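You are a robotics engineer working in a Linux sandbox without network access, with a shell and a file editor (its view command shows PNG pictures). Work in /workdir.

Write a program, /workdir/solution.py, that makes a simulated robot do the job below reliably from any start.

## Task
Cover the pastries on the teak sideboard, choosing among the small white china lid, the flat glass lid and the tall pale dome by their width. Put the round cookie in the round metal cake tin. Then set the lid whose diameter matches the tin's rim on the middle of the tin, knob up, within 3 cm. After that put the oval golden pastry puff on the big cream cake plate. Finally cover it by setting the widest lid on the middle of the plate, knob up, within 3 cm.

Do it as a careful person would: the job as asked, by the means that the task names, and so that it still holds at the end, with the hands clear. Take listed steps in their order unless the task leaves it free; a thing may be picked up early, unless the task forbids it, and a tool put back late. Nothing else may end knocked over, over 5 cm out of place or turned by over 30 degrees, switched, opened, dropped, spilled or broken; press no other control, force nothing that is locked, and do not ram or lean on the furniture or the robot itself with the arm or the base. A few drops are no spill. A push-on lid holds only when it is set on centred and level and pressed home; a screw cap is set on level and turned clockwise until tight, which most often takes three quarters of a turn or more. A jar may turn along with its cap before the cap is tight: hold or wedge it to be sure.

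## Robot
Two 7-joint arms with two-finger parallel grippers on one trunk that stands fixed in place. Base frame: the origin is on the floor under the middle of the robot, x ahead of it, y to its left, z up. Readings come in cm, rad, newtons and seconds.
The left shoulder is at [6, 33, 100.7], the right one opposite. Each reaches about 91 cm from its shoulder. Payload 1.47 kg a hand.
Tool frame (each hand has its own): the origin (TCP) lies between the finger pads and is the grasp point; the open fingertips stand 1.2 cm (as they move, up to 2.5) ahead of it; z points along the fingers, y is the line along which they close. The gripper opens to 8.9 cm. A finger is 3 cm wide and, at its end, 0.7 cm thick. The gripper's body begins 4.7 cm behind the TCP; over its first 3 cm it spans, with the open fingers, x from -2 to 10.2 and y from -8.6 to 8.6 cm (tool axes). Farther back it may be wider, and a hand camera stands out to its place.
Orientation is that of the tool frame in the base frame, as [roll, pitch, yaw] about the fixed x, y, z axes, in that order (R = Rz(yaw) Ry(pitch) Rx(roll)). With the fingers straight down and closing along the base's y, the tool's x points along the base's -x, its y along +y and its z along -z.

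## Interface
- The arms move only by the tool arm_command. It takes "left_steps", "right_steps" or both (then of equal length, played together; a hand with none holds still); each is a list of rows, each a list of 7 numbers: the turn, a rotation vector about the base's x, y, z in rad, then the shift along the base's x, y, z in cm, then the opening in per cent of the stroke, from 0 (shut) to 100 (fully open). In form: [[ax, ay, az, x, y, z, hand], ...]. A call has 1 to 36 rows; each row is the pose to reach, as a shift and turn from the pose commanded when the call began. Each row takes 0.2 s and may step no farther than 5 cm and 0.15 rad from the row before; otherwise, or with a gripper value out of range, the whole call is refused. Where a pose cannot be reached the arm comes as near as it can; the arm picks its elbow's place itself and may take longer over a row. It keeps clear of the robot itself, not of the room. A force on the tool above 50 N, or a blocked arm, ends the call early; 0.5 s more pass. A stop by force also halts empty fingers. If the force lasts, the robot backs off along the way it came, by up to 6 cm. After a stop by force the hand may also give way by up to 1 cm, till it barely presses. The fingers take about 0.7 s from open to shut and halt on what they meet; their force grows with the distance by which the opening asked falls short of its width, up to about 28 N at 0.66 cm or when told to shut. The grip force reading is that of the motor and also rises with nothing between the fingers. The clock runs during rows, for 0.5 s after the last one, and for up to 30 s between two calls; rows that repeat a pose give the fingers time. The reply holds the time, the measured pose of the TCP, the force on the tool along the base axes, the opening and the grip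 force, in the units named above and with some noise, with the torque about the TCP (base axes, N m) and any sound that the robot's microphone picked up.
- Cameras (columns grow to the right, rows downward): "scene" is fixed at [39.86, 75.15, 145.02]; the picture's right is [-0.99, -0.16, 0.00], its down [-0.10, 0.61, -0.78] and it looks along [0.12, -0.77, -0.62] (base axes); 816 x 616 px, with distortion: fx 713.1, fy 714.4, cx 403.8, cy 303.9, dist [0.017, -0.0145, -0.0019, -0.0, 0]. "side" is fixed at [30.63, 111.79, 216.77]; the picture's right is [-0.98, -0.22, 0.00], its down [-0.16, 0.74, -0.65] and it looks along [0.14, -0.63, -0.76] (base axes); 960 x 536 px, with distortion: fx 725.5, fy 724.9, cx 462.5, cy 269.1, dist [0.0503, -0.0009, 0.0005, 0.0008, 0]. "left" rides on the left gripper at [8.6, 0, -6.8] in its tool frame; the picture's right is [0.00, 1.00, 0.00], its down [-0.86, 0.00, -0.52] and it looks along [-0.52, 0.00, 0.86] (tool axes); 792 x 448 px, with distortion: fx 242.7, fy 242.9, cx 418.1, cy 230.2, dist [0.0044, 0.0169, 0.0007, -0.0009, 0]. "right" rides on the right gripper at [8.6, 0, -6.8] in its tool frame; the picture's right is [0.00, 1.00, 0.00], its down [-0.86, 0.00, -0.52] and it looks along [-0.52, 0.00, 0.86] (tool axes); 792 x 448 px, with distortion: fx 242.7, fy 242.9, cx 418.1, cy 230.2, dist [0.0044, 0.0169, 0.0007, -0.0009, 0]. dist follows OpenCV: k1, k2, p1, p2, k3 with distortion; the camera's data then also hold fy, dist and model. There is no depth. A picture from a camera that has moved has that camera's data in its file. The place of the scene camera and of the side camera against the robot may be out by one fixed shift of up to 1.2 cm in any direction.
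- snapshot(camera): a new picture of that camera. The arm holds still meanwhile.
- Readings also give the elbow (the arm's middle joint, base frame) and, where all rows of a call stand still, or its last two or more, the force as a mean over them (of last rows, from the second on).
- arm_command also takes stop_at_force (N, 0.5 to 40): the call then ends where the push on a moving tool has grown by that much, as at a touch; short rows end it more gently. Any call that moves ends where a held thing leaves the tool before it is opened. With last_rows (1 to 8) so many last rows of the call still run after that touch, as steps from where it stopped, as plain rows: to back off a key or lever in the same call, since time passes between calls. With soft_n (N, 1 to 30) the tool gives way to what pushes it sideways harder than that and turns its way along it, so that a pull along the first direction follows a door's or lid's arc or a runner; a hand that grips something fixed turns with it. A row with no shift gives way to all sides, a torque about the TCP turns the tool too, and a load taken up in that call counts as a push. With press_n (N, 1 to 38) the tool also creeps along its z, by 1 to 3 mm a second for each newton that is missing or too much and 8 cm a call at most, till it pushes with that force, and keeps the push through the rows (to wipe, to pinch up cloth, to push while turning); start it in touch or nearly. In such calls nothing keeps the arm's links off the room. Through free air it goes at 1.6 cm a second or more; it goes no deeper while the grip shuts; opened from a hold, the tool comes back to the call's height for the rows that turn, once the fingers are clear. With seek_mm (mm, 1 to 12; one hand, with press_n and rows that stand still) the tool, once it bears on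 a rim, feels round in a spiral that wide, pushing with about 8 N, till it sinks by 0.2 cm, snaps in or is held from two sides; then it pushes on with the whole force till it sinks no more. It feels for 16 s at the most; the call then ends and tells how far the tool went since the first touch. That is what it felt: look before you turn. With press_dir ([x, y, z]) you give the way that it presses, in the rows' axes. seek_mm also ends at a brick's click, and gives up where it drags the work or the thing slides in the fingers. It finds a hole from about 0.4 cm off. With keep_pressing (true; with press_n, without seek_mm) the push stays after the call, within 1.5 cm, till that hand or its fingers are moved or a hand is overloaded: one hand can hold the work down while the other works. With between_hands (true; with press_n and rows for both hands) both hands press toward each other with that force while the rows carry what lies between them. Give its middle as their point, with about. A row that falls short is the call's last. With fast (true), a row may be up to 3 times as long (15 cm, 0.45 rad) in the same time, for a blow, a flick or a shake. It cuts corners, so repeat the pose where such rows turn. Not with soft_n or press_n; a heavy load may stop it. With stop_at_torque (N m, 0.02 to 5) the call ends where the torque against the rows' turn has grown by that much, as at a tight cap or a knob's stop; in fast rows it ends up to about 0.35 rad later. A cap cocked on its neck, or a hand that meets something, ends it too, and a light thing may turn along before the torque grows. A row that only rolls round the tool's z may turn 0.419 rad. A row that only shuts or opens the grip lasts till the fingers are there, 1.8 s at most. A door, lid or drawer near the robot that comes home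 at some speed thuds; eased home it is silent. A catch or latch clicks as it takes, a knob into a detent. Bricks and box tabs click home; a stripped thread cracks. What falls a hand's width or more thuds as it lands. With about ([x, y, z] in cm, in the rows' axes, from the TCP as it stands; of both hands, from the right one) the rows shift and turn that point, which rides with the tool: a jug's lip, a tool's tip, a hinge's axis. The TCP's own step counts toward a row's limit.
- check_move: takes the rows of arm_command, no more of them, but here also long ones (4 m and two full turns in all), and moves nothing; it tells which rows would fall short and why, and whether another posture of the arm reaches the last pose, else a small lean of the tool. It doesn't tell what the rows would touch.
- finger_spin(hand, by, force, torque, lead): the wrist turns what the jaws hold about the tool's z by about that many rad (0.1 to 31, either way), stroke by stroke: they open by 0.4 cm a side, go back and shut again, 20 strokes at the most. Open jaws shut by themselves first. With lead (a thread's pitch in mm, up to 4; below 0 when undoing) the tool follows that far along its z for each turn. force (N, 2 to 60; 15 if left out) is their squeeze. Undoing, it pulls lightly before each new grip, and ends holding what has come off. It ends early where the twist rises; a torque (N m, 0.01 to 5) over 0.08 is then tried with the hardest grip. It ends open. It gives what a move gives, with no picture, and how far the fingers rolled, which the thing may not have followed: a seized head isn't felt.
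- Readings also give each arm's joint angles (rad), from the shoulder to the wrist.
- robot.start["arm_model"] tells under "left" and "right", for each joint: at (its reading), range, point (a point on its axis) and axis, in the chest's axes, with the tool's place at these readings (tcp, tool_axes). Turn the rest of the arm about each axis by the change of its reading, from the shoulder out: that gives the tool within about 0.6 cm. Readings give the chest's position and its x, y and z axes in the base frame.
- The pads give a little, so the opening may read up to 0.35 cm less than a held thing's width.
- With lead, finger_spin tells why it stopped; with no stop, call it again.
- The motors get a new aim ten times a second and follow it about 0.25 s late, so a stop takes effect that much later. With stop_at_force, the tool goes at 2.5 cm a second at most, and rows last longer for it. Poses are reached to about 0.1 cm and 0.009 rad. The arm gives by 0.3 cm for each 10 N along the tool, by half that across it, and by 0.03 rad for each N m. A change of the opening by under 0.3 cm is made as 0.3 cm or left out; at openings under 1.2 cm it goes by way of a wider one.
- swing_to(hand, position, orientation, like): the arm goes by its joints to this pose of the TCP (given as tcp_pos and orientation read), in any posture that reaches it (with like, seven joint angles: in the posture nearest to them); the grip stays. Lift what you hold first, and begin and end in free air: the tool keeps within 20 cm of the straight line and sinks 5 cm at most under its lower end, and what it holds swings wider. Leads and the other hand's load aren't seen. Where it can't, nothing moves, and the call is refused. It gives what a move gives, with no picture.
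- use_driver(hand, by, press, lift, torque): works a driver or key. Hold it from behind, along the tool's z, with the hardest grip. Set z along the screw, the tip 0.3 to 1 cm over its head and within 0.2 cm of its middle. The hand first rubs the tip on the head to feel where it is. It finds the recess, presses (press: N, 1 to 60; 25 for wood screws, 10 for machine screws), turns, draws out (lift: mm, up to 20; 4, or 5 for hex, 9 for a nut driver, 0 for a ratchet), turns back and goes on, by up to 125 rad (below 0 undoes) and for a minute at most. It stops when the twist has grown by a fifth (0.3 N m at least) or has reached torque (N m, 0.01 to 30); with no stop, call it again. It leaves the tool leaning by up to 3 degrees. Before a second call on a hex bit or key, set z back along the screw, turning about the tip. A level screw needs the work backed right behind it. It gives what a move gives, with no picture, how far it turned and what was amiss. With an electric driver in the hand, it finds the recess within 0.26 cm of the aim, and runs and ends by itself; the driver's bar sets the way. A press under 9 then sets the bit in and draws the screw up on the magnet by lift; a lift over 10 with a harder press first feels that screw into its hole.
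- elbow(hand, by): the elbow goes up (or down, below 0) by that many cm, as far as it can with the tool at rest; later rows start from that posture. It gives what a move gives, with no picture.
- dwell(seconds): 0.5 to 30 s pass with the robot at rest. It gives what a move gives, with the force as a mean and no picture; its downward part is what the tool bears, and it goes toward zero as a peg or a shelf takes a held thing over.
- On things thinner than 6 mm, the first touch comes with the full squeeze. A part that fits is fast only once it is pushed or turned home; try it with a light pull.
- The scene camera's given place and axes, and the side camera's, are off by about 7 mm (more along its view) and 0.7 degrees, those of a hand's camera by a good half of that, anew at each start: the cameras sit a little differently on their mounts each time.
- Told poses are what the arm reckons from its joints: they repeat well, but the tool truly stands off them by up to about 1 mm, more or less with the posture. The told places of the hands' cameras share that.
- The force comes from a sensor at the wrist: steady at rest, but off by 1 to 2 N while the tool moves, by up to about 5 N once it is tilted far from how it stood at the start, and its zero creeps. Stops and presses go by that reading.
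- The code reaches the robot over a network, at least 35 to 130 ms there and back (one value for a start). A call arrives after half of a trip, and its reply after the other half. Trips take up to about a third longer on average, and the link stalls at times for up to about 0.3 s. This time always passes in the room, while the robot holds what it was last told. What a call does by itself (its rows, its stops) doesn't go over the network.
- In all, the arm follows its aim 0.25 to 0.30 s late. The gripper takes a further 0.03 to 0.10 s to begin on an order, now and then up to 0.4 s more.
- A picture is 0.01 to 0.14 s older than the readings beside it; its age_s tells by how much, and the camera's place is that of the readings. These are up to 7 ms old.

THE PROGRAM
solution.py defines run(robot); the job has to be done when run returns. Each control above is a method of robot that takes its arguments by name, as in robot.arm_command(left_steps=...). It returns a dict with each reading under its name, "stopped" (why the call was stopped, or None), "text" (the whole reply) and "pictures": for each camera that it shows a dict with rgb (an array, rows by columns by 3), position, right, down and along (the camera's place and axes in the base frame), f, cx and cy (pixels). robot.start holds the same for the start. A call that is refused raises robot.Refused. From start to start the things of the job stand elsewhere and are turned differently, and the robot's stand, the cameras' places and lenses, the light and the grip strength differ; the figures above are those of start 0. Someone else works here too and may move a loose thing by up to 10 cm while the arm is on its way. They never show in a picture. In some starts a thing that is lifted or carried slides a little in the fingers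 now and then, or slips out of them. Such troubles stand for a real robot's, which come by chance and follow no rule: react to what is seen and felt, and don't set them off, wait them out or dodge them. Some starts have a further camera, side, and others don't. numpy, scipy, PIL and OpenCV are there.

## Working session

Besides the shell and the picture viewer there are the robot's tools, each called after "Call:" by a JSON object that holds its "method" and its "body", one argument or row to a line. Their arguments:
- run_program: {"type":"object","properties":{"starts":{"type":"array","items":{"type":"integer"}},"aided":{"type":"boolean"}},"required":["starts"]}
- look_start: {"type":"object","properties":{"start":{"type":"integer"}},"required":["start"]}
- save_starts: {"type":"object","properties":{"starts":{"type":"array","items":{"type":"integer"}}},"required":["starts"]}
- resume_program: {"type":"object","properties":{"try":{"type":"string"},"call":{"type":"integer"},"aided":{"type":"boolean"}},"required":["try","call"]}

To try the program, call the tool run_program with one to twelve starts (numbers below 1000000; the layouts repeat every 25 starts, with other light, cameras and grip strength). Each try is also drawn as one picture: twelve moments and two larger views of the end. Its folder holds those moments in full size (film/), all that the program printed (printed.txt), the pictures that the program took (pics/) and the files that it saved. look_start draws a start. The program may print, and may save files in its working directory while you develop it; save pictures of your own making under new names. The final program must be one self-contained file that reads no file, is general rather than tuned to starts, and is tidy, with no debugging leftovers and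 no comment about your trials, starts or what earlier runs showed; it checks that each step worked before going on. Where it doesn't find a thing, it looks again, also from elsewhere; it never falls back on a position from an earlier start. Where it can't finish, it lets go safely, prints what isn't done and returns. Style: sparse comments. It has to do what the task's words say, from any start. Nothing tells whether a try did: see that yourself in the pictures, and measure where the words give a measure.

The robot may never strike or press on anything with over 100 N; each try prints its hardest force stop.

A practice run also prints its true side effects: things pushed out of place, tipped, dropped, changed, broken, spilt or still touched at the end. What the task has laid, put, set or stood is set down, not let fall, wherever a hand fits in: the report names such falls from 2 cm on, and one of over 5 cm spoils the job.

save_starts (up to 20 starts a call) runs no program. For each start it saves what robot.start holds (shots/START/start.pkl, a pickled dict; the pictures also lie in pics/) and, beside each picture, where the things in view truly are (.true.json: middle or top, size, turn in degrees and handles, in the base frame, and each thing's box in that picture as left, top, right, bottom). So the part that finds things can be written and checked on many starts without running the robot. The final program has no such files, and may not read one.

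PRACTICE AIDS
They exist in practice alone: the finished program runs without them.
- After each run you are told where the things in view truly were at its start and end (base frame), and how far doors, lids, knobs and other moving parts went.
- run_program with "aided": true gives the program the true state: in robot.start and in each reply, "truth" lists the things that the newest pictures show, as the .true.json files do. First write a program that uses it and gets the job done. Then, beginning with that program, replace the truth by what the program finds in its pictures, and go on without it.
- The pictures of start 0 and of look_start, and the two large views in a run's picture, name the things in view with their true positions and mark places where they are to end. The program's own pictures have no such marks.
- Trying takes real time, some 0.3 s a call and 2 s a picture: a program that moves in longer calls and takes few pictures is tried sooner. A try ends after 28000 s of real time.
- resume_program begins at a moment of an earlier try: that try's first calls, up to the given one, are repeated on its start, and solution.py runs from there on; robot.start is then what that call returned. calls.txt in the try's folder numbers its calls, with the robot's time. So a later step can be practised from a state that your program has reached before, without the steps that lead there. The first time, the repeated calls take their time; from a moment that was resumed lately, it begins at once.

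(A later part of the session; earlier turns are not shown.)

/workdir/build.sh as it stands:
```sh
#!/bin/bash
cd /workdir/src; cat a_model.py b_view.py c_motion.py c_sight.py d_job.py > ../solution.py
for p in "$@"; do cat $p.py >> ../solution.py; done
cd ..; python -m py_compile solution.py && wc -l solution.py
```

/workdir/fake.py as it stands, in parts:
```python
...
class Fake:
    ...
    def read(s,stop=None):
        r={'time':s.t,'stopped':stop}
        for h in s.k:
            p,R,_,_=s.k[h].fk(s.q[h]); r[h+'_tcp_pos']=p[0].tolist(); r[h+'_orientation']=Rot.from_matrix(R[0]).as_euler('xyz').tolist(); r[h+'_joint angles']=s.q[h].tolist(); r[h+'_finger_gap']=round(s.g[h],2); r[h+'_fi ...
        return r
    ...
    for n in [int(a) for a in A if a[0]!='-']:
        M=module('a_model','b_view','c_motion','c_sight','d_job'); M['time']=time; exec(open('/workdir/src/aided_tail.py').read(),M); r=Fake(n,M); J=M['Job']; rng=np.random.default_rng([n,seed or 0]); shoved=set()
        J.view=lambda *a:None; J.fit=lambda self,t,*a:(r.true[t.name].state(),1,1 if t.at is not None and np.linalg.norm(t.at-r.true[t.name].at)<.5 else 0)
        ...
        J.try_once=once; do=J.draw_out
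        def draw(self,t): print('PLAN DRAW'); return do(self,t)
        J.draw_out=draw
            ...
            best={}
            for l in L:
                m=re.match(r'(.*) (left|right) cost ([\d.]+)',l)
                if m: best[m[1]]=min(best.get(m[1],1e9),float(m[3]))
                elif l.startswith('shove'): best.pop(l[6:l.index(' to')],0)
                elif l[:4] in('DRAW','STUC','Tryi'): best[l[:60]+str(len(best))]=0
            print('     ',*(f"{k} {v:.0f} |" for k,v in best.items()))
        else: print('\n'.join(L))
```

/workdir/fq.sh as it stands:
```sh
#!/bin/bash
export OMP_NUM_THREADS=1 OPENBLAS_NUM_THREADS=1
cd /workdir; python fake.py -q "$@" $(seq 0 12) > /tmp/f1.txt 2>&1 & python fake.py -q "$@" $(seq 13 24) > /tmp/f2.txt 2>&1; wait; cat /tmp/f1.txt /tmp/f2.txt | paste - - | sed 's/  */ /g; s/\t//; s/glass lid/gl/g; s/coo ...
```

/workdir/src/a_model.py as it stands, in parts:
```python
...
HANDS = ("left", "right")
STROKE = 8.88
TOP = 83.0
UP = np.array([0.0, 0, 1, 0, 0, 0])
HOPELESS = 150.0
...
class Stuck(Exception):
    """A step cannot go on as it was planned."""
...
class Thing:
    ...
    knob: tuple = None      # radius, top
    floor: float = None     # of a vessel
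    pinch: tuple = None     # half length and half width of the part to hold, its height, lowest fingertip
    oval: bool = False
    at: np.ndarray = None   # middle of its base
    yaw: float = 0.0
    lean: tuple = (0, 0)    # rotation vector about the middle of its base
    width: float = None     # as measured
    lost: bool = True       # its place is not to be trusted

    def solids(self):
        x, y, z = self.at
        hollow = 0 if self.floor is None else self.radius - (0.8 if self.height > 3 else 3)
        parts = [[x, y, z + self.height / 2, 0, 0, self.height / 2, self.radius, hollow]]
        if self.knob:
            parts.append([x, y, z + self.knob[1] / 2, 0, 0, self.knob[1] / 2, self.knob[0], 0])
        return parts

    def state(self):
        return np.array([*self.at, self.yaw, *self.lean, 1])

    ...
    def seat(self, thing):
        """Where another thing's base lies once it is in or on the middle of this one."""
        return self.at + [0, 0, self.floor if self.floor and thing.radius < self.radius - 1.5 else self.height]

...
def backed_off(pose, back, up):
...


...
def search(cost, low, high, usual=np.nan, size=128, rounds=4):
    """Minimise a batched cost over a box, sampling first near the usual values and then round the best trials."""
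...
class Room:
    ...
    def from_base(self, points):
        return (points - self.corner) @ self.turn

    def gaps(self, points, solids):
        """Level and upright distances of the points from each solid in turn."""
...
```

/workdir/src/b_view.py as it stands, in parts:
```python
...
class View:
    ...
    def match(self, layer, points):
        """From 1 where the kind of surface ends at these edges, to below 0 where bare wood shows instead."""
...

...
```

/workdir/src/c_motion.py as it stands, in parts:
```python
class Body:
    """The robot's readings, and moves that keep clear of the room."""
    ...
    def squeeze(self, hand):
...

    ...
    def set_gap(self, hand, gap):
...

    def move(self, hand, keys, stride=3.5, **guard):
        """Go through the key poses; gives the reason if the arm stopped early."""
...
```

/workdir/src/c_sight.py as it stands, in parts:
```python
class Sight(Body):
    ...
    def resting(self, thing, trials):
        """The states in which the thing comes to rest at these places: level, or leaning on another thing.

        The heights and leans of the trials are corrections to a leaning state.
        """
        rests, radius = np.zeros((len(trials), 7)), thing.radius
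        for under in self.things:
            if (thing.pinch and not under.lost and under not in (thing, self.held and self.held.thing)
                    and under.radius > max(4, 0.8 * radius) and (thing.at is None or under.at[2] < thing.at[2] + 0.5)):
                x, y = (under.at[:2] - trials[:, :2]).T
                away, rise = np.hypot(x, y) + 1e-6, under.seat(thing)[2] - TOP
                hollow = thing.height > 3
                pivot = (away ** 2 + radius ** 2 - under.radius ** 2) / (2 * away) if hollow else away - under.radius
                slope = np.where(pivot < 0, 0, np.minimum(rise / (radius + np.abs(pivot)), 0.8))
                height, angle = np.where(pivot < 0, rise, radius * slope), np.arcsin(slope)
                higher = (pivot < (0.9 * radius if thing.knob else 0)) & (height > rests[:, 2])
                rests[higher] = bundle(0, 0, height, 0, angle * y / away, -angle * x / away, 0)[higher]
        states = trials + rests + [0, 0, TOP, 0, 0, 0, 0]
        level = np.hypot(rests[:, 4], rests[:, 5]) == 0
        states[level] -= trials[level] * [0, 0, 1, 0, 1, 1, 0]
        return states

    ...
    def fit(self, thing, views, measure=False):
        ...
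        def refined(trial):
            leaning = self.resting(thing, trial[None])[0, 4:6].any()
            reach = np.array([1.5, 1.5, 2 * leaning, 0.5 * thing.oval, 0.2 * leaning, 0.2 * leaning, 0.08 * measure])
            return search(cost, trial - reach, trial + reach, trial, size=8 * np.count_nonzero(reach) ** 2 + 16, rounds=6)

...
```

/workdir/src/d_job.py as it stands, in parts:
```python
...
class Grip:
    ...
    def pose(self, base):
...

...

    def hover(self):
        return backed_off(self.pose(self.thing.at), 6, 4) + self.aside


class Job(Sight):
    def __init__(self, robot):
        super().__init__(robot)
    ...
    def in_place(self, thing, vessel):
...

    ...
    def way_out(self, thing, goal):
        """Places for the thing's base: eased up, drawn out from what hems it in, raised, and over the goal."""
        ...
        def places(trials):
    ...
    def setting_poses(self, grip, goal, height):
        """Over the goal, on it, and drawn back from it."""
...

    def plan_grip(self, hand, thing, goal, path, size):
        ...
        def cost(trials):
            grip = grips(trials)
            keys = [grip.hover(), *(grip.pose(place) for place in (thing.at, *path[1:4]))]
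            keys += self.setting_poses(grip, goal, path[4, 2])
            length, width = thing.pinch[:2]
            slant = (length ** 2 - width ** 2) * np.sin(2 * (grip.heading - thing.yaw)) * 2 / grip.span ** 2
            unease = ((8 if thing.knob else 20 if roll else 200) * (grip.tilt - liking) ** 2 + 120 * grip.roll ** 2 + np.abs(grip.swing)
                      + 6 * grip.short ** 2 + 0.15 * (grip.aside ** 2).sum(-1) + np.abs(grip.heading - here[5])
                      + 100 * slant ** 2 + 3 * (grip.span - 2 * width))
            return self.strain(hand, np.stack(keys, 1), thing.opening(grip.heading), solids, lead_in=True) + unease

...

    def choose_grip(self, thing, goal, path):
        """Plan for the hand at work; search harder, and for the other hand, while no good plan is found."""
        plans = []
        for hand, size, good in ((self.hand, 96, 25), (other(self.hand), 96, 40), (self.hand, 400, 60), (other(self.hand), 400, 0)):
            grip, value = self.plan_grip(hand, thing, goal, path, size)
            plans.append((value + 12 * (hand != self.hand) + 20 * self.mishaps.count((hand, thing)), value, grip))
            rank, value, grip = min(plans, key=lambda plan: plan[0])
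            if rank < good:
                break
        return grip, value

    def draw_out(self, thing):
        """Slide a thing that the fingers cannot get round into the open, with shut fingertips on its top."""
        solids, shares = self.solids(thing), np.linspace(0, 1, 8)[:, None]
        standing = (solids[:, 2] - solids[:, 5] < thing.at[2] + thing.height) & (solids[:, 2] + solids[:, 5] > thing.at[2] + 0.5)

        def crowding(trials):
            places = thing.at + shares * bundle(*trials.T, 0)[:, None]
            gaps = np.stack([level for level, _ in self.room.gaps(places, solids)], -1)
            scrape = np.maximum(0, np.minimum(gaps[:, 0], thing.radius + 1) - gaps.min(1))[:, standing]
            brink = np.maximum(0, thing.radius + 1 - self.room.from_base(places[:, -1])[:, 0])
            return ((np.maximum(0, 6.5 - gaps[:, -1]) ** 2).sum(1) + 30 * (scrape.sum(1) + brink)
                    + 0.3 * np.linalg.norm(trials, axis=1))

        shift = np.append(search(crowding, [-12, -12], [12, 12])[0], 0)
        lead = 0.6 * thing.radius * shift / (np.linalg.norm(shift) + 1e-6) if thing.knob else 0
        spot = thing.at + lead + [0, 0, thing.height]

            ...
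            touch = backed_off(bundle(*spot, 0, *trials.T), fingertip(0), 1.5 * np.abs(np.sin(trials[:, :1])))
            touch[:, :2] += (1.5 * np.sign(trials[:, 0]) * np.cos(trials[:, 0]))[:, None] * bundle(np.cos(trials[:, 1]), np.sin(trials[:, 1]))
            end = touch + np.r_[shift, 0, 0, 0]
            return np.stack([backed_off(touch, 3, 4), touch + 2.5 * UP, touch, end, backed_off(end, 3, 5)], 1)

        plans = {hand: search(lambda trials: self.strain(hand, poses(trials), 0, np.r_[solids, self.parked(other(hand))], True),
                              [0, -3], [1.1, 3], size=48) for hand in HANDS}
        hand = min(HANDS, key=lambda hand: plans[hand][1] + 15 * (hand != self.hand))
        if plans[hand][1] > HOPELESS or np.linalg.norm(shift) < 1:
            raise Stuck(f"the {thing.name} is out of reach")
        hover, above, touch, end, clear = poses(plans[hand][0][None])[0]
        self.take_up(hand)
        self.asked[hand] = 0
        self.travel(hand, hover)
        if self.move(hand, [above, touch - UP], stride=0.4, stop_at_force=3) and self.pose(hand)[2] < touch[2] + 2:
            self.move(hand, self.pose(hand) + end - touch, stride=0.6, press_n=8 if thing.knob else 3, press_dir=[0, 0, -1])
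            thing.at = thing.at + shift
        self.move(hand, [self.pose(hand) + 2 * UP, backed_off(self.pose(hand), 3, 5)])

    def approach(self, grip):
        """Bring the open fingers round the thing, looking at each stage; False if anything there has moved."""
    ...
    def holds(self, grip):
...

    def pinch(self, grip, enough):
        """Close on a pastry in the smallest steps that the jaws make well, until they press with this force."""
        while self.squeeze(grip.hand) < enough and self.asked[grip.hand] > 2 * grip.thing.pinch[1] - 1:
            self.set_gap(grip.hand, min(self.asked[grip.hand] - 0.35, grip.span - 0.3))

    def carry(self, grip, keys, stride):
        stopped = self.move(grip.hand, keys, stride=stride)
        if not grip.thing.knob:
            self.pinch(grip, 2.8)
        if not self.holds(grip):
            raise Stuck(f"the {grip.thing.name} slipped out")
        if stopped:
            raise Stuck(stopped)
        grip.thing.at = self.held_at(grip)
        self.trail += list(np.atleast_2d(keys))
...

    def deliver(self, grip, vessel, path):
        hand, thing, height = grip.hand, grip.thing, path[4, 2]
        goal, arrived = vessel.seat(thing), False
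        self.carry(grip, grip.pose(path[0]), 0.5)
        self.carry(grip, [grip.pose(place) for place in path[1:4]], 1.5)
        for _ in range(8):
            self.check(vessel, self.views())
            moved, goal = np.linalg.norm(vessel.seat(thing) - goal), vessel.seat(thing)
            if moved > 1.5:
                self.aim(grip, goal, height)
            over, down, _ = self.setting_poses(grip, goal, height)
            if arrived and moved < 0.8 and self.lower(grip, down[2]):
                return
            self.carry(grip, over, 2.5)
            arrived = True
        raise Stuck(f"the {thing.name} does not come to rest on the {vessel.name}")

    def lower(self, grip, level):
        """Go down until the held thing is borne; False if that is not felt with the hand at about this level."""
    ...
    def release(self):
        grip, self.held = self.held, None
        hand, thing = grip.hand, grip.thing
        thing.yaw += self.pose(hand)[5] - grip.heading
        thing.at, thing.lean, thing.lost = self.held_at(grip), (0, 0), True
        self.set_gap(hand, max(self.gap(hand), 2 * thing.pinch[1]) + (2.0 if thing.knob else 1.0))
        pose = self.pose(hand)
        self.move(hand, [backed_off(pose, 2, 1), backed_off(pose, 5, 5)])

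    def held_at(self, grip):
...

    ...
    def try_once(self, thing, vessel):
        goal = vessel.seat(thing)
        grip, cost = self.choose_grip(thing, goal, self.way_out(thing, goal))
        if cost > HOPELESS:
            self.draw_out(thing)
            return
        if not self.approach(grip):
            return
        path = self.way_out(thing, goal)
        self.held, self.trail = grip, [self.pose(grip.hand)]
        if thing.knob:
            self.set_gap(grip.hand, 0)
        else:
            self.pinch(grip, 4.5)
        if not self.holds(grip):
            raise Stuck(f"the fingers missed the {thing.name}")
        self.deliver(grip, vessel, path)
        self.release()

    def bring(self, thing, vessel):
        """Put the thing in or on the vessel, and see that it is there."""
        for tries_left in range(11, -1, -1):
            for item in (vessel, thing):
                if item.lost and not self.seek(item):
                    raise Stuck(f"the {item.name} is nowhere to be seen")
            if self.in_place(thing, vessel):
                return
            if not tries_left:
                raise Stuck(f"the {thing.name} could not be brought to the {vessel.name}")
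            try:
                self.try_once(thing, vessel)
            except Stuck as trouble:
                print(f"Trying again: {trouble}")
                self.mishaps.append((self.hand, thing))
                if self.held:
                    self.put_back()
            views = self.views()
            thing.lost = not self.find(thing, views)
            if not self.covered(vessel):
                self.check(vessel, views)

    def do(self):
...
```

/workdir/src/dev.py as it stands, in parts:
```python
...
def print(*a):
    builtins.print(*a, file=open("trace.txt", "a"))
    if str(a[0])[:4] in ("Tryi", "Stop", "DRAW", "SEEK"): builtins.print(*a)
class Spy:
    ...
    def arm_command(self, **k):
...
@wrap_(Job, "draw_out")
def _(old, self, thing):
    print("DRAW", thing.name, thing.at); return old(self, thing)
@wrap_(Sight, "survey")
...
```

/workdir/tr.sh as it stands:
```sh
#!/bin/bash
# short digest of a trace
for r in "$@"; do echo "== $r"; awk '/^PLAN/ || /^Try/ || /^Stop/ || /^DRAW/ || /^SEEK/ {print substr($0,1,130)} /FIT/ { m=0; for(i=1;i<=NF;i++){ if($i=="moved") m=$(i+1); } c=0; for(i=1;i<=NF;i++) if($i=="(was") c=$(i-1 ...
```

View /workdir/m.png

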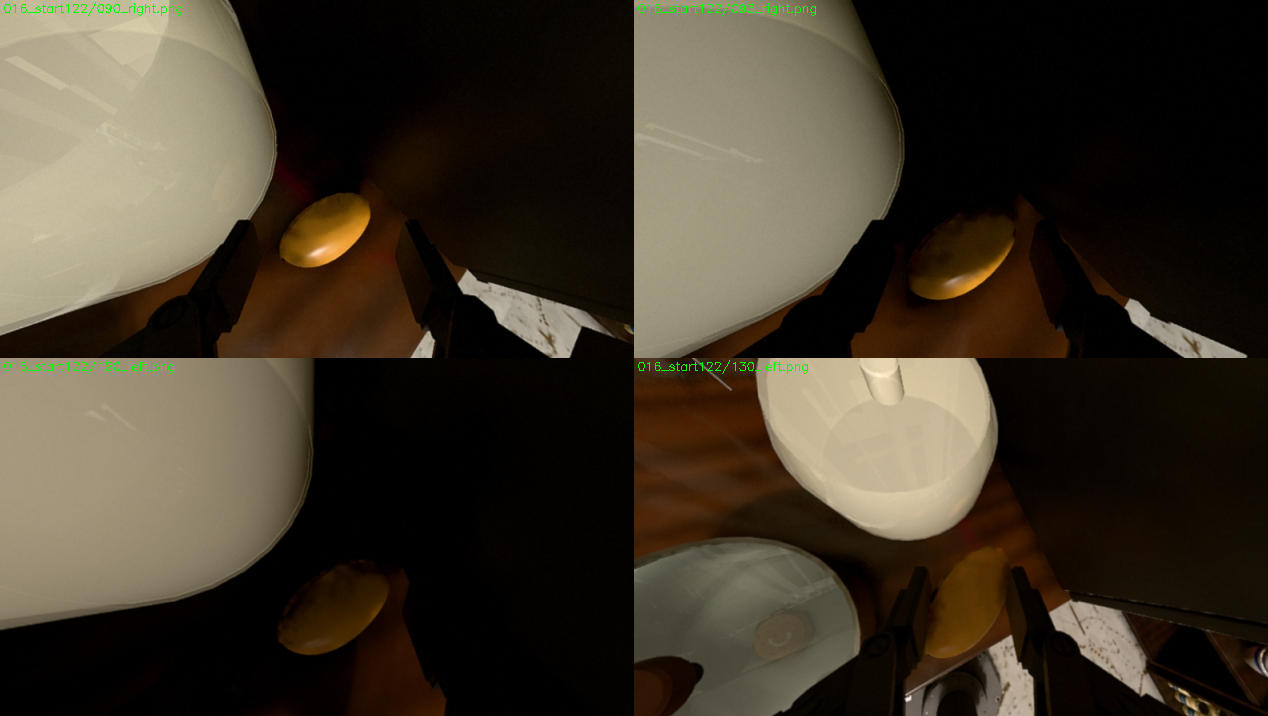

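```bash
cd /workdir; for r in runs/008_* runs/010_*; do echo $r; cat $r/trace.txt $r/printed.txt 2>/dev/null | grep "^RES" | cut -c1-120 | awk 'NR<=7 || /broke|heard|gone/'; done | head -70; grep -B6 -A3 "heard\|crack\|broke" runs/009_start48/trace.txt runs/009_start48/printed.txt | cut -c1-200 | head -20
```

```text
runs/008_start14
RES tilt 10 corner -0.15 pre 0.15 rel 278 5.05/1.0N/dz0.08/F2.5 4.87/4.6N/dz0.14/F3.1 -> 4.87/3.9N moved [0.1  0.   1.25
RES tilt 25 corner 0.45 pre 0.15 rel 220 4.93/7.2N/dz0.12/F3.0 -> 4.93/6.6N moved [0.   0.   1.25] tilt 0 dyaw 0.0 
RES tilt 10 corner 0.15 pre 0.15 rel 296 4.99/0.5N/dz0.13/F2.3 4.87/3.9N/dz0.17/F3.5 4.87/15.2N/dz0.18/F3.2 -> 4.84/14.2
RES tilt 17 corner 0.45 pre 0.15 rel 272 5.28/0.1N/dz0.10/F2.4 4.84/3.9N/dz0.17/F3.2 4.84/12.8N/dz0.18/F3.8 -> 4.84/12.4
RES tilt 25 corner 0.45 pre 0 rel 269 5.05/0.1N/dz0.01/F-0.5 4.84/4.2N/dz0.04/F0.4 -> 4.84/4.1N moved [0.1  0.1  1.45] t
RES tilt 17 corner -0.15 pre 0 rel 274 4.96/0.2N/dz0.01/F-0.5 4.87/3.3N/dz0.03/F-0.1 4.87/14.9N/dz0.04/F-0.1 -> 4.87/15.
RES tilt 17 corner 0.15 pre 0 rel 299 5.05/0.7N/dz0.02/F-0.3 4.84/4.0N/dz0.07/F0.4 -> 4.84/4.6N moved [0.1  0.   1.35] t
runs/008_start22
RES tilt 10 corner 0.45 pre 0.15 rel 69 5.05/1.3N/dz0.11/F3.4 4.96/3.9N/dz0.14/F3.2 4.96/10.4N/dz0.15/F4.4 -> 4.96/10.4N
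RES tilt 25 corner 0.15 pre 0 rel 72 4.99/0.9N/dz0.02/F0.9 4.99/5.7N/dz0.03/F0.7 -> 4.99/5.2N moved [0.   0.   1.45] til
RES tilt 10 corner 0.15 pre 0 rel 60 4.99/0.2N/dz0.01/F0.5 4.84/2.8N/dz0.03/F1.0 4.84/8.2N/dz0.04/F0.6 -> 4.84/7.8N move
RES tilt 17 corner -0.15 pre 0 rel 65 5.05/0.1N/dz0.00/F0.1 4.87/3.2N/dz0.03/F0.9 4.87/8.3N/dz0.03/F0.7 -> 4.87/8.6N mov
RES tilt 10 corner 0.15 pre 0.15 rel 66 4.87/7.2N/dz0.14/F4.2 -> 4.87/7.0N moved [ 0.   -0.1   1.25] tilt 0 dyaw -1.0 
RES tilt 17 corner 0.15 pre 0.15 rel 66 5.05/0.7N/dz0.08/F2.8 4.93/4.8N/dz0.11/F3.0 -> 4.93/4.6N moved [0.   0.   1.25] 
RES tilt 10 corner 0.45 pre 0 rel 61 5.05/0.5N/dz0.01/F0.8 4.84/3.2N/dz0.05/F0.6 4.84/10.4N/dz0.05/F0.4 -> 4.84/10.7N mo
runs/008_start23
RES tilt 17 corner 0.45 pre 0 rel 30 4.99/0.0N/dz0.02/F-0.2 4.68/0.0N/dz0.02/F0.0 4.39/0.1N/dz0.02/F0.0 4.08/0.0N/dz0.02
RES tilt 10 corner 0.15 pre 0.15 rel 77 4.99/0.7N/dz0.15/F3.0 4.99/6.0N/dz0.14/F2.6 -> 4.99/5.7N moved [-0.1  -0.1   1.3
RES tilt 10 corner -0.15 pre 0 rel 78 4.99/0.1N/dz0.01/F-0.2 4.92/3.5N/dz0.03/F0.2 4.87/12.5N/dz0.03/F0.1 -> 4.87/12.5N 
RES tilt 17 corner 0.15 pre 0.15 rel 78 4.99/0.4N/dz0.21/F2.7 4.97/6.3N/dz0.21/F2.2 -> 4.97/6.3N moved [ 0.   -0.1   1.2
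RES tilt 25 corner 0.15 pre 0.15 rel 76 4.99/8.3N/dz0.14/F2.6 -> 4.99/8.3N moved [-0.1   0.    1.25] tilt 0 dyaw 0.0 
RES tilt 17 corner -0.15 pre 0.15 rel 77 4.87/7.5N/dz0.16/F2.7 -> 4.87/6.9N moved [-0.1   0.    1.15] tilt 0 dyaw 0.0 
RES tilt 25 corner -0.15 pre 0 rel 78 4.99/0.1N/dz0.00/F-0.2 4.92/4.6N/dz0.01/F0.0 -> 4.92/3.8N moved [-0.1   0.    1.45
runs/008_start7
RES tilt 25 corner 0.15 pre 0 rel 351 5.00/0.1N/dz0.01/F0.1 4.68/0.1N/dz0.01/F0.0 4.40/0.0N/dz0.01/F0.0 4.07/0.1N/dz0.01
RES tilt 25 corner 0.45 pre 0 rel 17 5.00/0.1N/dz0.03/F0.0 4.91/7.7N/dz0.04/F0.2 -> 4.91/7.5N moved [0.   0.   1.35] til
RES skip 180.0539727548951
RES tilt 10 corner -0.15 pre 0 rel 10 4.96/0.0N/dz0.01/F0.3 4.91/4.4N/dz0.03/F0.6 -> 4.91/4.7N moved [ 0.   -0.1   1.35]
RES tilt 25 corner -0.15 pre 0.15 rel 13 4.96/6.1N/dz0.13/F2.6 -> 4.96/6.5N moved [0.   0.   1.25] tilt 0 dyaw 0.0 
RES tilt 25 corner 0.45 pre 0.15 rel 17 4.96/11.6N/dz0.13/F2.6 -> 4.96/11.1N moved [0.   0.   1.25] tilt 0 dyaw 0.0 
RES skip 264.2667852269908
runs/010_start22
RES B 5.39/0.2 4.99/0.1(1.5) 4.99/4.9 F0.6
RES C 4.99/6.2 F0.5
RES A 4.99/4.4 F0.2
RES B 5.31/0.0 4.99/0.0 4.99/6.9 F0.4
RES C 4.99/5.8 F0.3
RES A 4.96/4.9 F0.3
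RES B 5.31/0.1 4.99/0.1(1.5) 4.99/6.8 F0.3
runs/010_start29
RES B 5.41/0.0 4.99/0.0 4.99/8.8 F0.3
RES C 4.99/8.6 F0.3
RES A 4.99/7.8 F0.2
RES B 5.41/0.0 4.99/0.0 4.99/7.3 F-0.1
RES C 4.99/7.1 F0.0
RES A 4.99/7.9 F0.0
RES B 5.41/0.0 4.99/0.3 4.99/7.6 F0.0
runs/010_start44
RES B 5.40/0.1 5.00/0.1 4.68/2.1!(1.5) F2.4
RES C 4.64/0.2 F0.5
RES A 4.64/0.2 F-0.2
RES B 5.36/0.0 5.04/0.1(1.5) 4.64/0.0 F-0.1
RES C 4.64/0.1 F0.0
RES A 4.64/0.0 F-0.1
RES B 5.33/0.0 5.04/0.1 4.64/0.0(1.5) F-0.1
runs/010_start48
RES B 5.40/0.1 5.01/0.0 4.96/7.6 F0.2
RES C 4.96/8.4 F1.8
RES A 4.96/7.9 F0.5
RES B 5.35/0.0 5.04/0.1 4.96/8.4 F2.5
RES C 4.96/7.8 F0.0
RES A 4.96/8.2(1.6) F2.2
RES B 5.35/0.1 4.96/0.1 4.96/8.2 F0.4
RES heard crash
RES broke in E
```

```bash
cd /workdir; sed -i 's/(2.85,)/(2.55,)/' runs/015_start29/solution.py; cp runs/015_start29/solution.py solution.py; cat solution.py | head -3
```

```text
def run(robot):
    for gap in (2.55,):
        r = robot.arm_command(left_steps=[[0, 0, 0, 0, 0, 0, gap / 8.88 * 100]] * 4)
```

Call:
{"method": "resume_program", "body": {
  "try": "014_start29",
  "call": 60
}}

```text
start 29: the program ran to its end; ended at 108 s after 4 calls; force stops 0; side effects: curry puff broken; picture: runs/017_start29/film.png
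truly, at the start (base frame, cm): cashew cookie middle [55.5, -15.0, 83.4], turned 9.0 degrees; round cake tin middle [59.0, 0.0, 86.0], turned -90.0 degrees; glass pot lid middle [79.0, 1.0, 85.2], turned -90.0 degrees; curry puff middle [56.5, -23.3, 84.3], turned 142.0 degrees; cake plate middle [63.0, 25.0, 83.9], turned -90.0 degrees; cake dome middle [72.7, -19.0, 89.5], turned -90.0 degrees; china mug lid middle [52.0, 42.0, 84.5], turned -90.0 degrees
truly, at the end (base frame, cm): cashew cookie middle [58.9, 0.1, 83.7], turned 7.0 degrees; round cake tin middle [59.0, 0.0, 86.0], turned -90.0 degrees; glass pot lid middle [58.9, 0.1, 91.2], turned -85.0 degrees; curry puff middle [56.4, -23.5, 84.3], turned 145.0 degrees; cake plate middle [63.0, 25.0, 83.9], turned -90.0 degrees; cake dome middle [72.7, -19.0, 89.5], turned -90.0 degrees; big black oven door middle [48.0, -57.4, 103.1], turned to 0.0 degrees (shut 0.0, open 88.0); thai tea box middle [57.8, -24.1, 52.1], turned -97.0 degrees; pink towel middle [56.4, -61.0, 117.3], its own corners [[45.9, -28.8, 103.7], [47.0, -95.9, 104.9], [77.2, -93.2, 113.3], [77.1, -29.3, 113.0]], 69% lying open; thai tea box middle [58.0, -10.4, 52.1], turned -82.0 degrees
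truly, parts that move: big black oven door turns from 0 (shut) to 88 (open) degrees: 0 at the start, 0 to 0 on the way, 0 at the end; teak sideboard eighth door turns from 0 (shut) to 100 (open) degrees: 0 at the start, 0 to 0 on the way, 0 at the end
3.2 16.6 None
```

```bash
cd /workdir; python - <<'EOF'
def sub(p,*pairs):
    s=open(p).read()
    for a,b in pairs:
        assert s.count(a)==1,(s.count(a),a); s=s.replace(a,b)
    open(p,'w').write(s)
sub('src/a_model.py',("""    lost: bool = True       # its place is not to be trusted
""","""    lost: bool = True       # its place is not to be trusted
    fell: bool = False      # it last left the fingers by slipping
"""))
sub('src/c_sight.py',
("""        The heights and leans of the trials are corrections to a leaning state.
""","""        The heights and leans of the trials are corrections, which count only where it may lie askew.
"""),
("""        level = np.hypot(rests[:, 4], rests[:, 5]) == 0
""","""        level = (np.hypot(rests[:, 4], rests[:, 5]) == 0) & (not (thing.fell and thing.knob))
"""),
("""            leaning = self.resting(thing, trial[None])[0, 4:6].any()
""","""            leaning = self.resting(thing, trial[None] + [0, 0, 0, 0, 0.01, 0, 0])[0, 4:6].any()
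"""))
sub('src/d_job.py',
("""    def hover(self):
        return backed_off(self.pose(self.thing.at), 6, 4) + self.aside
""","""    def hover(self):
        return backed_off(self.pose(self.thing.at), 6, 4) + self.aside

    def shaky(self):
        return self.span > 2.2 * self.thing.pinch[1] or abs(self.roll) > 0.15
"""),
("120 * grip.roll ** 2","300 * grip.roll ** 2"),("3 * (grip.span - 2 * width)","8 * (grip.span - 2 * width)"),
("""    def choose_grip(self, thing, goal, path):
        \"\"\"Plan for the hand at work; search harder, and for the other hand, while no good plan is found.\"\"\"
        plans = []
""","""    def choose_grip(self, thing, goal):
        \"\"\"Plan for the hand at work; search harder, and for the other hand, while no good plan is found.\"\"\"
        plans, path = [], self.way_out(thing, goal)
"""),
("""    def draw_out(self, thing):
        \"\"\"Slide a thing that the fingers cannot get round into the open, with shut fingertips on its top.\"\"\"
        solids, shares""","""    def clearing(self, thing):
        \"\"\"The most open spot nearby to which the thing could slide.\"\"\"
        solids, shares"""),
("""            brink = np.maximum(0, thing.radius + 1 - self.room.from_base(places[:, -1])[:, 0])
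            return ((np.maximum(0, 6.5 - gaps[:, -1]) ** 2).sum(1) + 30 * (scrape.sum(1) + brink)
                    + 0.3 * np.linalg.norm(trials, axis=1))

        shift = np.append(search(crowding, [-12, -12], [12, 12])[0], 0)
        lead = 0.6 * thing.radius * shift / (np.linalg.norm(shift) + 1e-6) if thing.knob else 0
""","""            brink = np.maximum(0, thing.radius + 3.5 - self.room.from_base(places[:, -1])[:, 0])
            return ((np.maximum(0, thing.radius + 8 - gaps[:, -1]) ** 2).sum(1) + 100 * (scrape.sum(1) + brink)
                    + np.linalg.norm(trials, axis=1))

        return thing.at + np.append(search(crowding, [-12, -12], [12, 12])[0], 0)

    def draw_out(self, thing, goal):
        \"\"\"Slide a thing that the fingers cannot get round to the goal, with shut fingertips on its top.\"\"\"
        solids, shift = self.solids(thing), goal - thing.at
        lead = 0.6 * thing.radius * shift / np.linalg.norm(shift) if thing.knob else 0
"""),
("if plans[hand][1] > HOPELESS or np.linalg.norm(shift) < 1:","if plans[hand][1] > HOPELESS:"),
("            thing.at = thing.at + shift\n","            thing.at = goal\n"),
("""    def pinch(self, grip, enough):
        \"\"\"Close on a pastry in the smallest steps that the jaws make well, until they press with this force.\"\"\"
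        while self.squeeze(grip.hand) < enough and self.asked[grip.hand] > 2 * grip.thing.pinch[1] - 1:
            self.set_gap(grip.hand, min(self.asked[grip.hand] - 0.35, grip.span - 0.3))

    def carry(self, grip, keys, stride):
        stopped = self.move(grip.hand, keys, stride=stride)
        if not grip.thing.knob:
            self.pinch(grip, 2.8)
        if not self.holds(grip):
            raise Stuck(f"the {grip.thing.name} slipped out")
        if stopped:
            raise Stuck(stopped)
""","""    def pinch(self, grip):
        \"\"\"Close on a brittle pastry until it is held with 5 to 10 N; the jaws make a fine step only with a run-up.\"\"\"
        gap = grip.span + 0.05
        while gap > 2 * grip.thing.pinch[1] - 0.9:
            self.set_gap(grip.hand, gap)
            force = self.squeeze(grip.hand)
            if force > 5:
                return
            if force > 1.6:
                self.set_gap(grip.hand, gap + 1)
            gap -= (7.5 - force) / 30 if force > 1.6 else JAW_STEP

    def carry(self, grip, keys, stride):
        stopped = self.move(grip.hand, keys, stride=stride)
        if self.holds(grip) and self.squeeze(grip.hand) < 3:
            self.set_gap(grip.hand, self.asked[grip.hand] - JAW_STEP)
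        if not self.holds(grip):
            raise Stuck(f"the {grip.thing.name} slipped out")
        if stopped:
            raise Stuck(stopped)
"""),
("""    def deliver(self, grip, vessel, path):
        hand, thing, height = grip.hand, grip.thing, path[4, 2]
        goal, arrived = vessel.seat(thing), False
        self.carry(grip, grip.pose(path[0]), 0.5)
        self.carry(grip, [grip.pose(place) for place in path[1:4]], 1.5)
""","""    def lift(self, grip, path):
        self.held, self.trail = grip, [self.pose(grip.hand)]
        if grip.thing.knob:
            self.set_gap(grip.hand, 0)
        else:
            self.pinch(grip)
        if not self.holds(grip):
            raise Stuck(f"the fingers missed the {grip.thing.name}")
        self.carry(grip, grip.pose(path[0]), 0.5)
        self.carry(grip, [grip.pose(place) for place in path[1:4]], 1.5)

    def deliver(self, grip, vessel, height):
        thing, goal, arrived = grip.thing, vessel.seat(grip.thing), False
"""),
("""        thing.at, thing.lean, thing.lost = self.held_at(grip), (0, 0), True
""","""        thing.at, thing.lean, thing.lost, thing.fell = self.held_at(grip), (0, 0), True, not self.holds(grip)
"""),
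("""        goal = vessel.seat(thing)
        grip, cost = self.choose_grip(thing, goal, self.way_out(thing, goal))
        if cost > HOPELESS:
            self.draw_out(thing)
            return
        if not self.approach(grip):
            return
        path = self.way_out(thing, goal)
        self.held, self.trail = grip, [self.pose(grip.hand)]
        if thing.knob:
            self.set_gap(grip.hand, 0)
        else:
            self.pinch(grip, 4.5)
        if not self.holds(grip):
            raise Stuck(f"the fingers missed the {thing.name}")
        self.deliver(grip, vessel, path)
        self.release()
""","""        \"\"\"Carry the thing to the vessel or, if it cannot be held well where it lies, only into the open.\"\"\"
        goal, direct = vessel.seat(thing), True
        grip, cost = self.choose_grip(thing, goal)
        if (cost > HOPELESS or grip.shaky()) and thing.at[2] < TOP + 1.5:
            spot = self.clearing(thing)
            if np.linalg.norm(spot - thing.at) > 2:
                goal, direct = spot, False
                grip, cost = self.choose_grip(thing, goal)
        if cost > HOPELESS:
            if direct:
                raise Stuck(f"the {thing.name} is out of reach")
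            self.draw_out(thing, goal)
        elif self.approach(grip):
            path = self.way_out(thing, goal)
            self.lift(grip, path)
            if direct:
                self.deliver(grip, vessel, path[4, 2])
            else:
                over, down, _ = self.setting_poses(grip, goal, path[4, 2])
                self.carry(grip, over, 1.5)
                self.lower(grip, down[2])
            self.release()
"""),
("""        \"\"\"Put the thing in or on the vessel, and see that it is there.\"\"\"
""","""        \"\"\"Put the thing in or on the vessel, and see that it is there. If it fell there, it is set down anew.\"\"\"
"""),
("            if self.in_place(thing, vessel):\n","            if self.in_place(thing, vessel) and not (thing.fell and tries_left > 3):\n"),
)
sub('src/a_model.py',("STROKE = 8.88\n","STROKE = 8.88\nJAW_STEP = 0.35     # the smallest that the jaws make well\n"))
sub('src/dev.py',("""def _(old, self, thing):
    print("DRAW", thing.name, thing.at); return old(self, thing)""","""def _(old, self, thing, goal):
    print("DRAW", thing.name, thing.at, goal); return old(self, thing, goal)"""))
sub('fake.py',("def draw(self,t): print('PLAN DRAW'); return do(self,t)","def draw(self,t,g): print('PLAN DRAW'); return do(self,t,g)\n        cl=J.clearing\n        def clearing(self,t): g=cl(self,t); print(f'PLAN CLEAR {t.name} {np.linalg.norm(g-t.at):.0f}'); return g\n        J.clearing=clearing"),
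("""            best={}
            for l in L:
                m=re.match(r'(.*) (left|right) cost ([\\d.]+)',l)
                if m: best[m[1]]=min(best.get(m[1],1e9),float(m[3]))
                elif l.startswith('shove'): best.pop(l[6:l.index(' to')],0)
                elif l[:4] in('DRAW','STUC','Tryi'): best[l[:60]+str(len(best))]=0
            print('     ',*(f"{k} {v:.0f} |" for k,v in best.items()))""","""            print('     ',*(l.replace('CHOSE ','')+' |' for l in L if l[:4] in('CHOS','DRAW','STUC','Tryi','CLEA')))"""))
open('src/aided_tail.py','a').write('''
_choose = Job.choose_grip
def choose_grip(self, thing, goal):
    g, v = _choose(self, thing, goal); print(f"CHOSE {thing.name} {g.hand[0]}{v:.0f}" + "!" * bool(g.shaky())); return g, v
Job.choose_grip = choose_grip
''')
EOF
./fq.sh | sed 's/cpu=[0-9]* //; s/ arm [0-9.]*//; s/ brink [0-9.]* [a-z]*//; s/ | dome l[0-9] |//'
```

```text
== 0 t=110 furn 1.5 0 thing 1.1 tin ck l10 | gl l11 | puff l30
== 1 t=118 furn 0.8 2 thing 0.7 tin ck l25 | gl l13 | puff l9
== 2 t=130 furn 1.3 0 thing 1.1 tin ck l16 | gl l11 | puff l37! | CLEAR puff 7 | puff l37! | puff l9
== 3 t=110 furn 1.5 0 thing 1.1 tin ck l10 | gl l11 | puff l20
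== 4 t=114 furn -0.4 2 thing 1.0 tin ck l15 | gl l12 | puff l10
== 5 t=128 furn 1.5 0 thing 1.1 tin ck l11 | gl l11 | puff l39! | CLEAR puff 7 | puff l42! | puff l7
== 6 t=113 furn 1.5 0 thing 0.9 tin ck l17 | gl l12 | puff l11
== 7 t=128 furn 1.1 3 thing 1.1 tin ck l11 | gl l11 | puff l27! | CLEAR puff 6 | puff l24 | puff l6
== 8 t=129 furn 0.9 1 thing 1.1 tin ck l10 | gl l11 | puff l38! | CLEAR puff 8 | puff l29! | puff l7
== 9 t=109 furn 0.0 3 thing 0.6 dome ck l13 | gl l10 | puff l19
== 10 t=130 furn -0.7 2 thing 0.3 dome ck r62 | gl r36 | puff r66! | CLEAR puff 7 | puff r122! | puff r66! | CLEAR puff 0 | dome r2 |
== 11 t=133 furn 0.6 0 thing 0.6 tin ck l30 | gl l14 | puff l36! | CLEAR puff 6 | puff l21! | puff l4
== 12 t=117 furn 1.3 0 thing 0.1 tin ck l43 | gl l13 | puff l10
== 13 t=110 furn 1.5 0 thing 1.1 tin ck l18 | gl l11 | puff l14
== 14 t=113 furn -0.1 2 thing 1.1 tin ck l11 | gl l11 | puff l22
== 15 t=107 furn 1.3 2 thing 1.0 dome ck l36 | gl l11 | puff l18
== 16 t=114 furn 1.4 0 thing 0.7 tin ck l24 | gl l12 | puff l18
== 17 t=131 furn 1.5 0 thing 1.1 tin ck l10 | gl l11 | puff l36! | CLEAR puff 7 | puff l39! | puff l9
== 18 t=128 furn 1.5 0 thing 1.1 tin ck l10 | gl l11 | puff l36! | CLEAR puff 7 | puff l45! | puff l9
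== 19 t=114 furn 0.2 0 thing 0.4 tin ck l41 | gl l35 | puff l20 | dome r11 |
== 20 t=115 furn 1.4 0 thing 0.7 tin ck l23 | gl l12 | puff l27
== 21 t=131 furn 0.0 1 thing 0.7 dome ck l29 | gl l12 | puff l35! | CLEAR puff 9 | puff l34 | puff l7
== 22 t=128 furn 0.1 1 thing 1.1 tin ck l10 | gl l10 | puff l60! | CLEAR puff 9 | puff l83! | puff l5
== 23 t=129 furn -0.6 2 thing 0.4 dome ck l10 | gl l10 | puff l49! | CLEAR puff 8 | puff l55! | puff l5
== 24 t=110 furn 1.6 0 thing 0.8 tin ck l21 | gl l12 | puff l7
```

```bash
cd /workdir; cat > sub.py <<'EOF'
def sub(p,*pairs):
    s=open(p).read()
    for a,b in pairs:
        assert s.count(a)==1,(s.count(a),a); s=s.replace(a,b)
    open(p,'w').write(s)
EOF
python - <<'EOF'
from sub import sub
sub('src/d_job.py',("""                goal, direct = spot, False
                grip, cost = self.choose_grip(thing, goal)
""","""                shifting, shifting_cost = self.choose_grip(thing, spot)
                if cost > HOPELESS or shifting_cost < cost + 30:
                    goal, direct, grip, cost = spot, False, shifting, shifting_cost
"""))
EOF
cat > src/inject.py <<'EOF'


# development only: let each thing go once on its way, to practise the recovery
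DROP = {}
_send = Body.send
def send(self, hand, rows, **guard):
    grip = self.held
    if not DROP:
        rng = np.random.default_rng(int(abs(self.robot.start["left_tcp_pos"][0]) * 1000) + SALT)
        DROP.update({n: rng.uniform(*r) for n, r in {"cookie": (6, 24), "glass lid": (15, 52), "puff": (15, 68), "dome": (14, 62)}.items()})
    if grip and self.holds(grip) and DROP[grip.thing.name] < 999 and not guard:
        gone = np.cumsum(np.linalg.norm(np.diff(rows[:, 3:], axis=0, prepend=np.zeros((1, 3))), axis=1))
        if gone[-1] > DROP[grip.thing.name]:
            k = int(np.argmax(gone > DROP[grip.thing.name])); DROP[grip.thing.name] = 9999
            rows = np.r_[rows, [rows[-1]] * 3][:k + 3]; op = np.full(len(rows), self.asked[hand] / STROKE * 100); op[k:] = min(100, (self.gap(hand) + 0.9) / STROKE * 100)
            self.reading = self.robot.arm_command(**{hand + "_steps": np.c_[rows, op].tolist()})
            print("DROP", grip.thing.name, self.held_at(grip)); _send(self, hand, np.zeros((1, 6)))
            return "the held thing left the tool"
        DROP[grip.thing.name] -= gone[-1]
    return _send(self, hand, rows, **guard)
Body.send = send
SALT = 0
EOF
sed -i 's/("Tryi", "Stop", "DRAW", "SEEK")/("Tryi", "Stop", "DRAW", "SEEK", "DROP")/' src/dev.py; sed -i 's|/^PLAN/ \|\| /^Try/|/^CHOSE/ \|\| /^DROP/ \|\| /^Try/|' tr.sh; ./build.sh dev aided_tail inject
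```

```text
1220 solution.py
```

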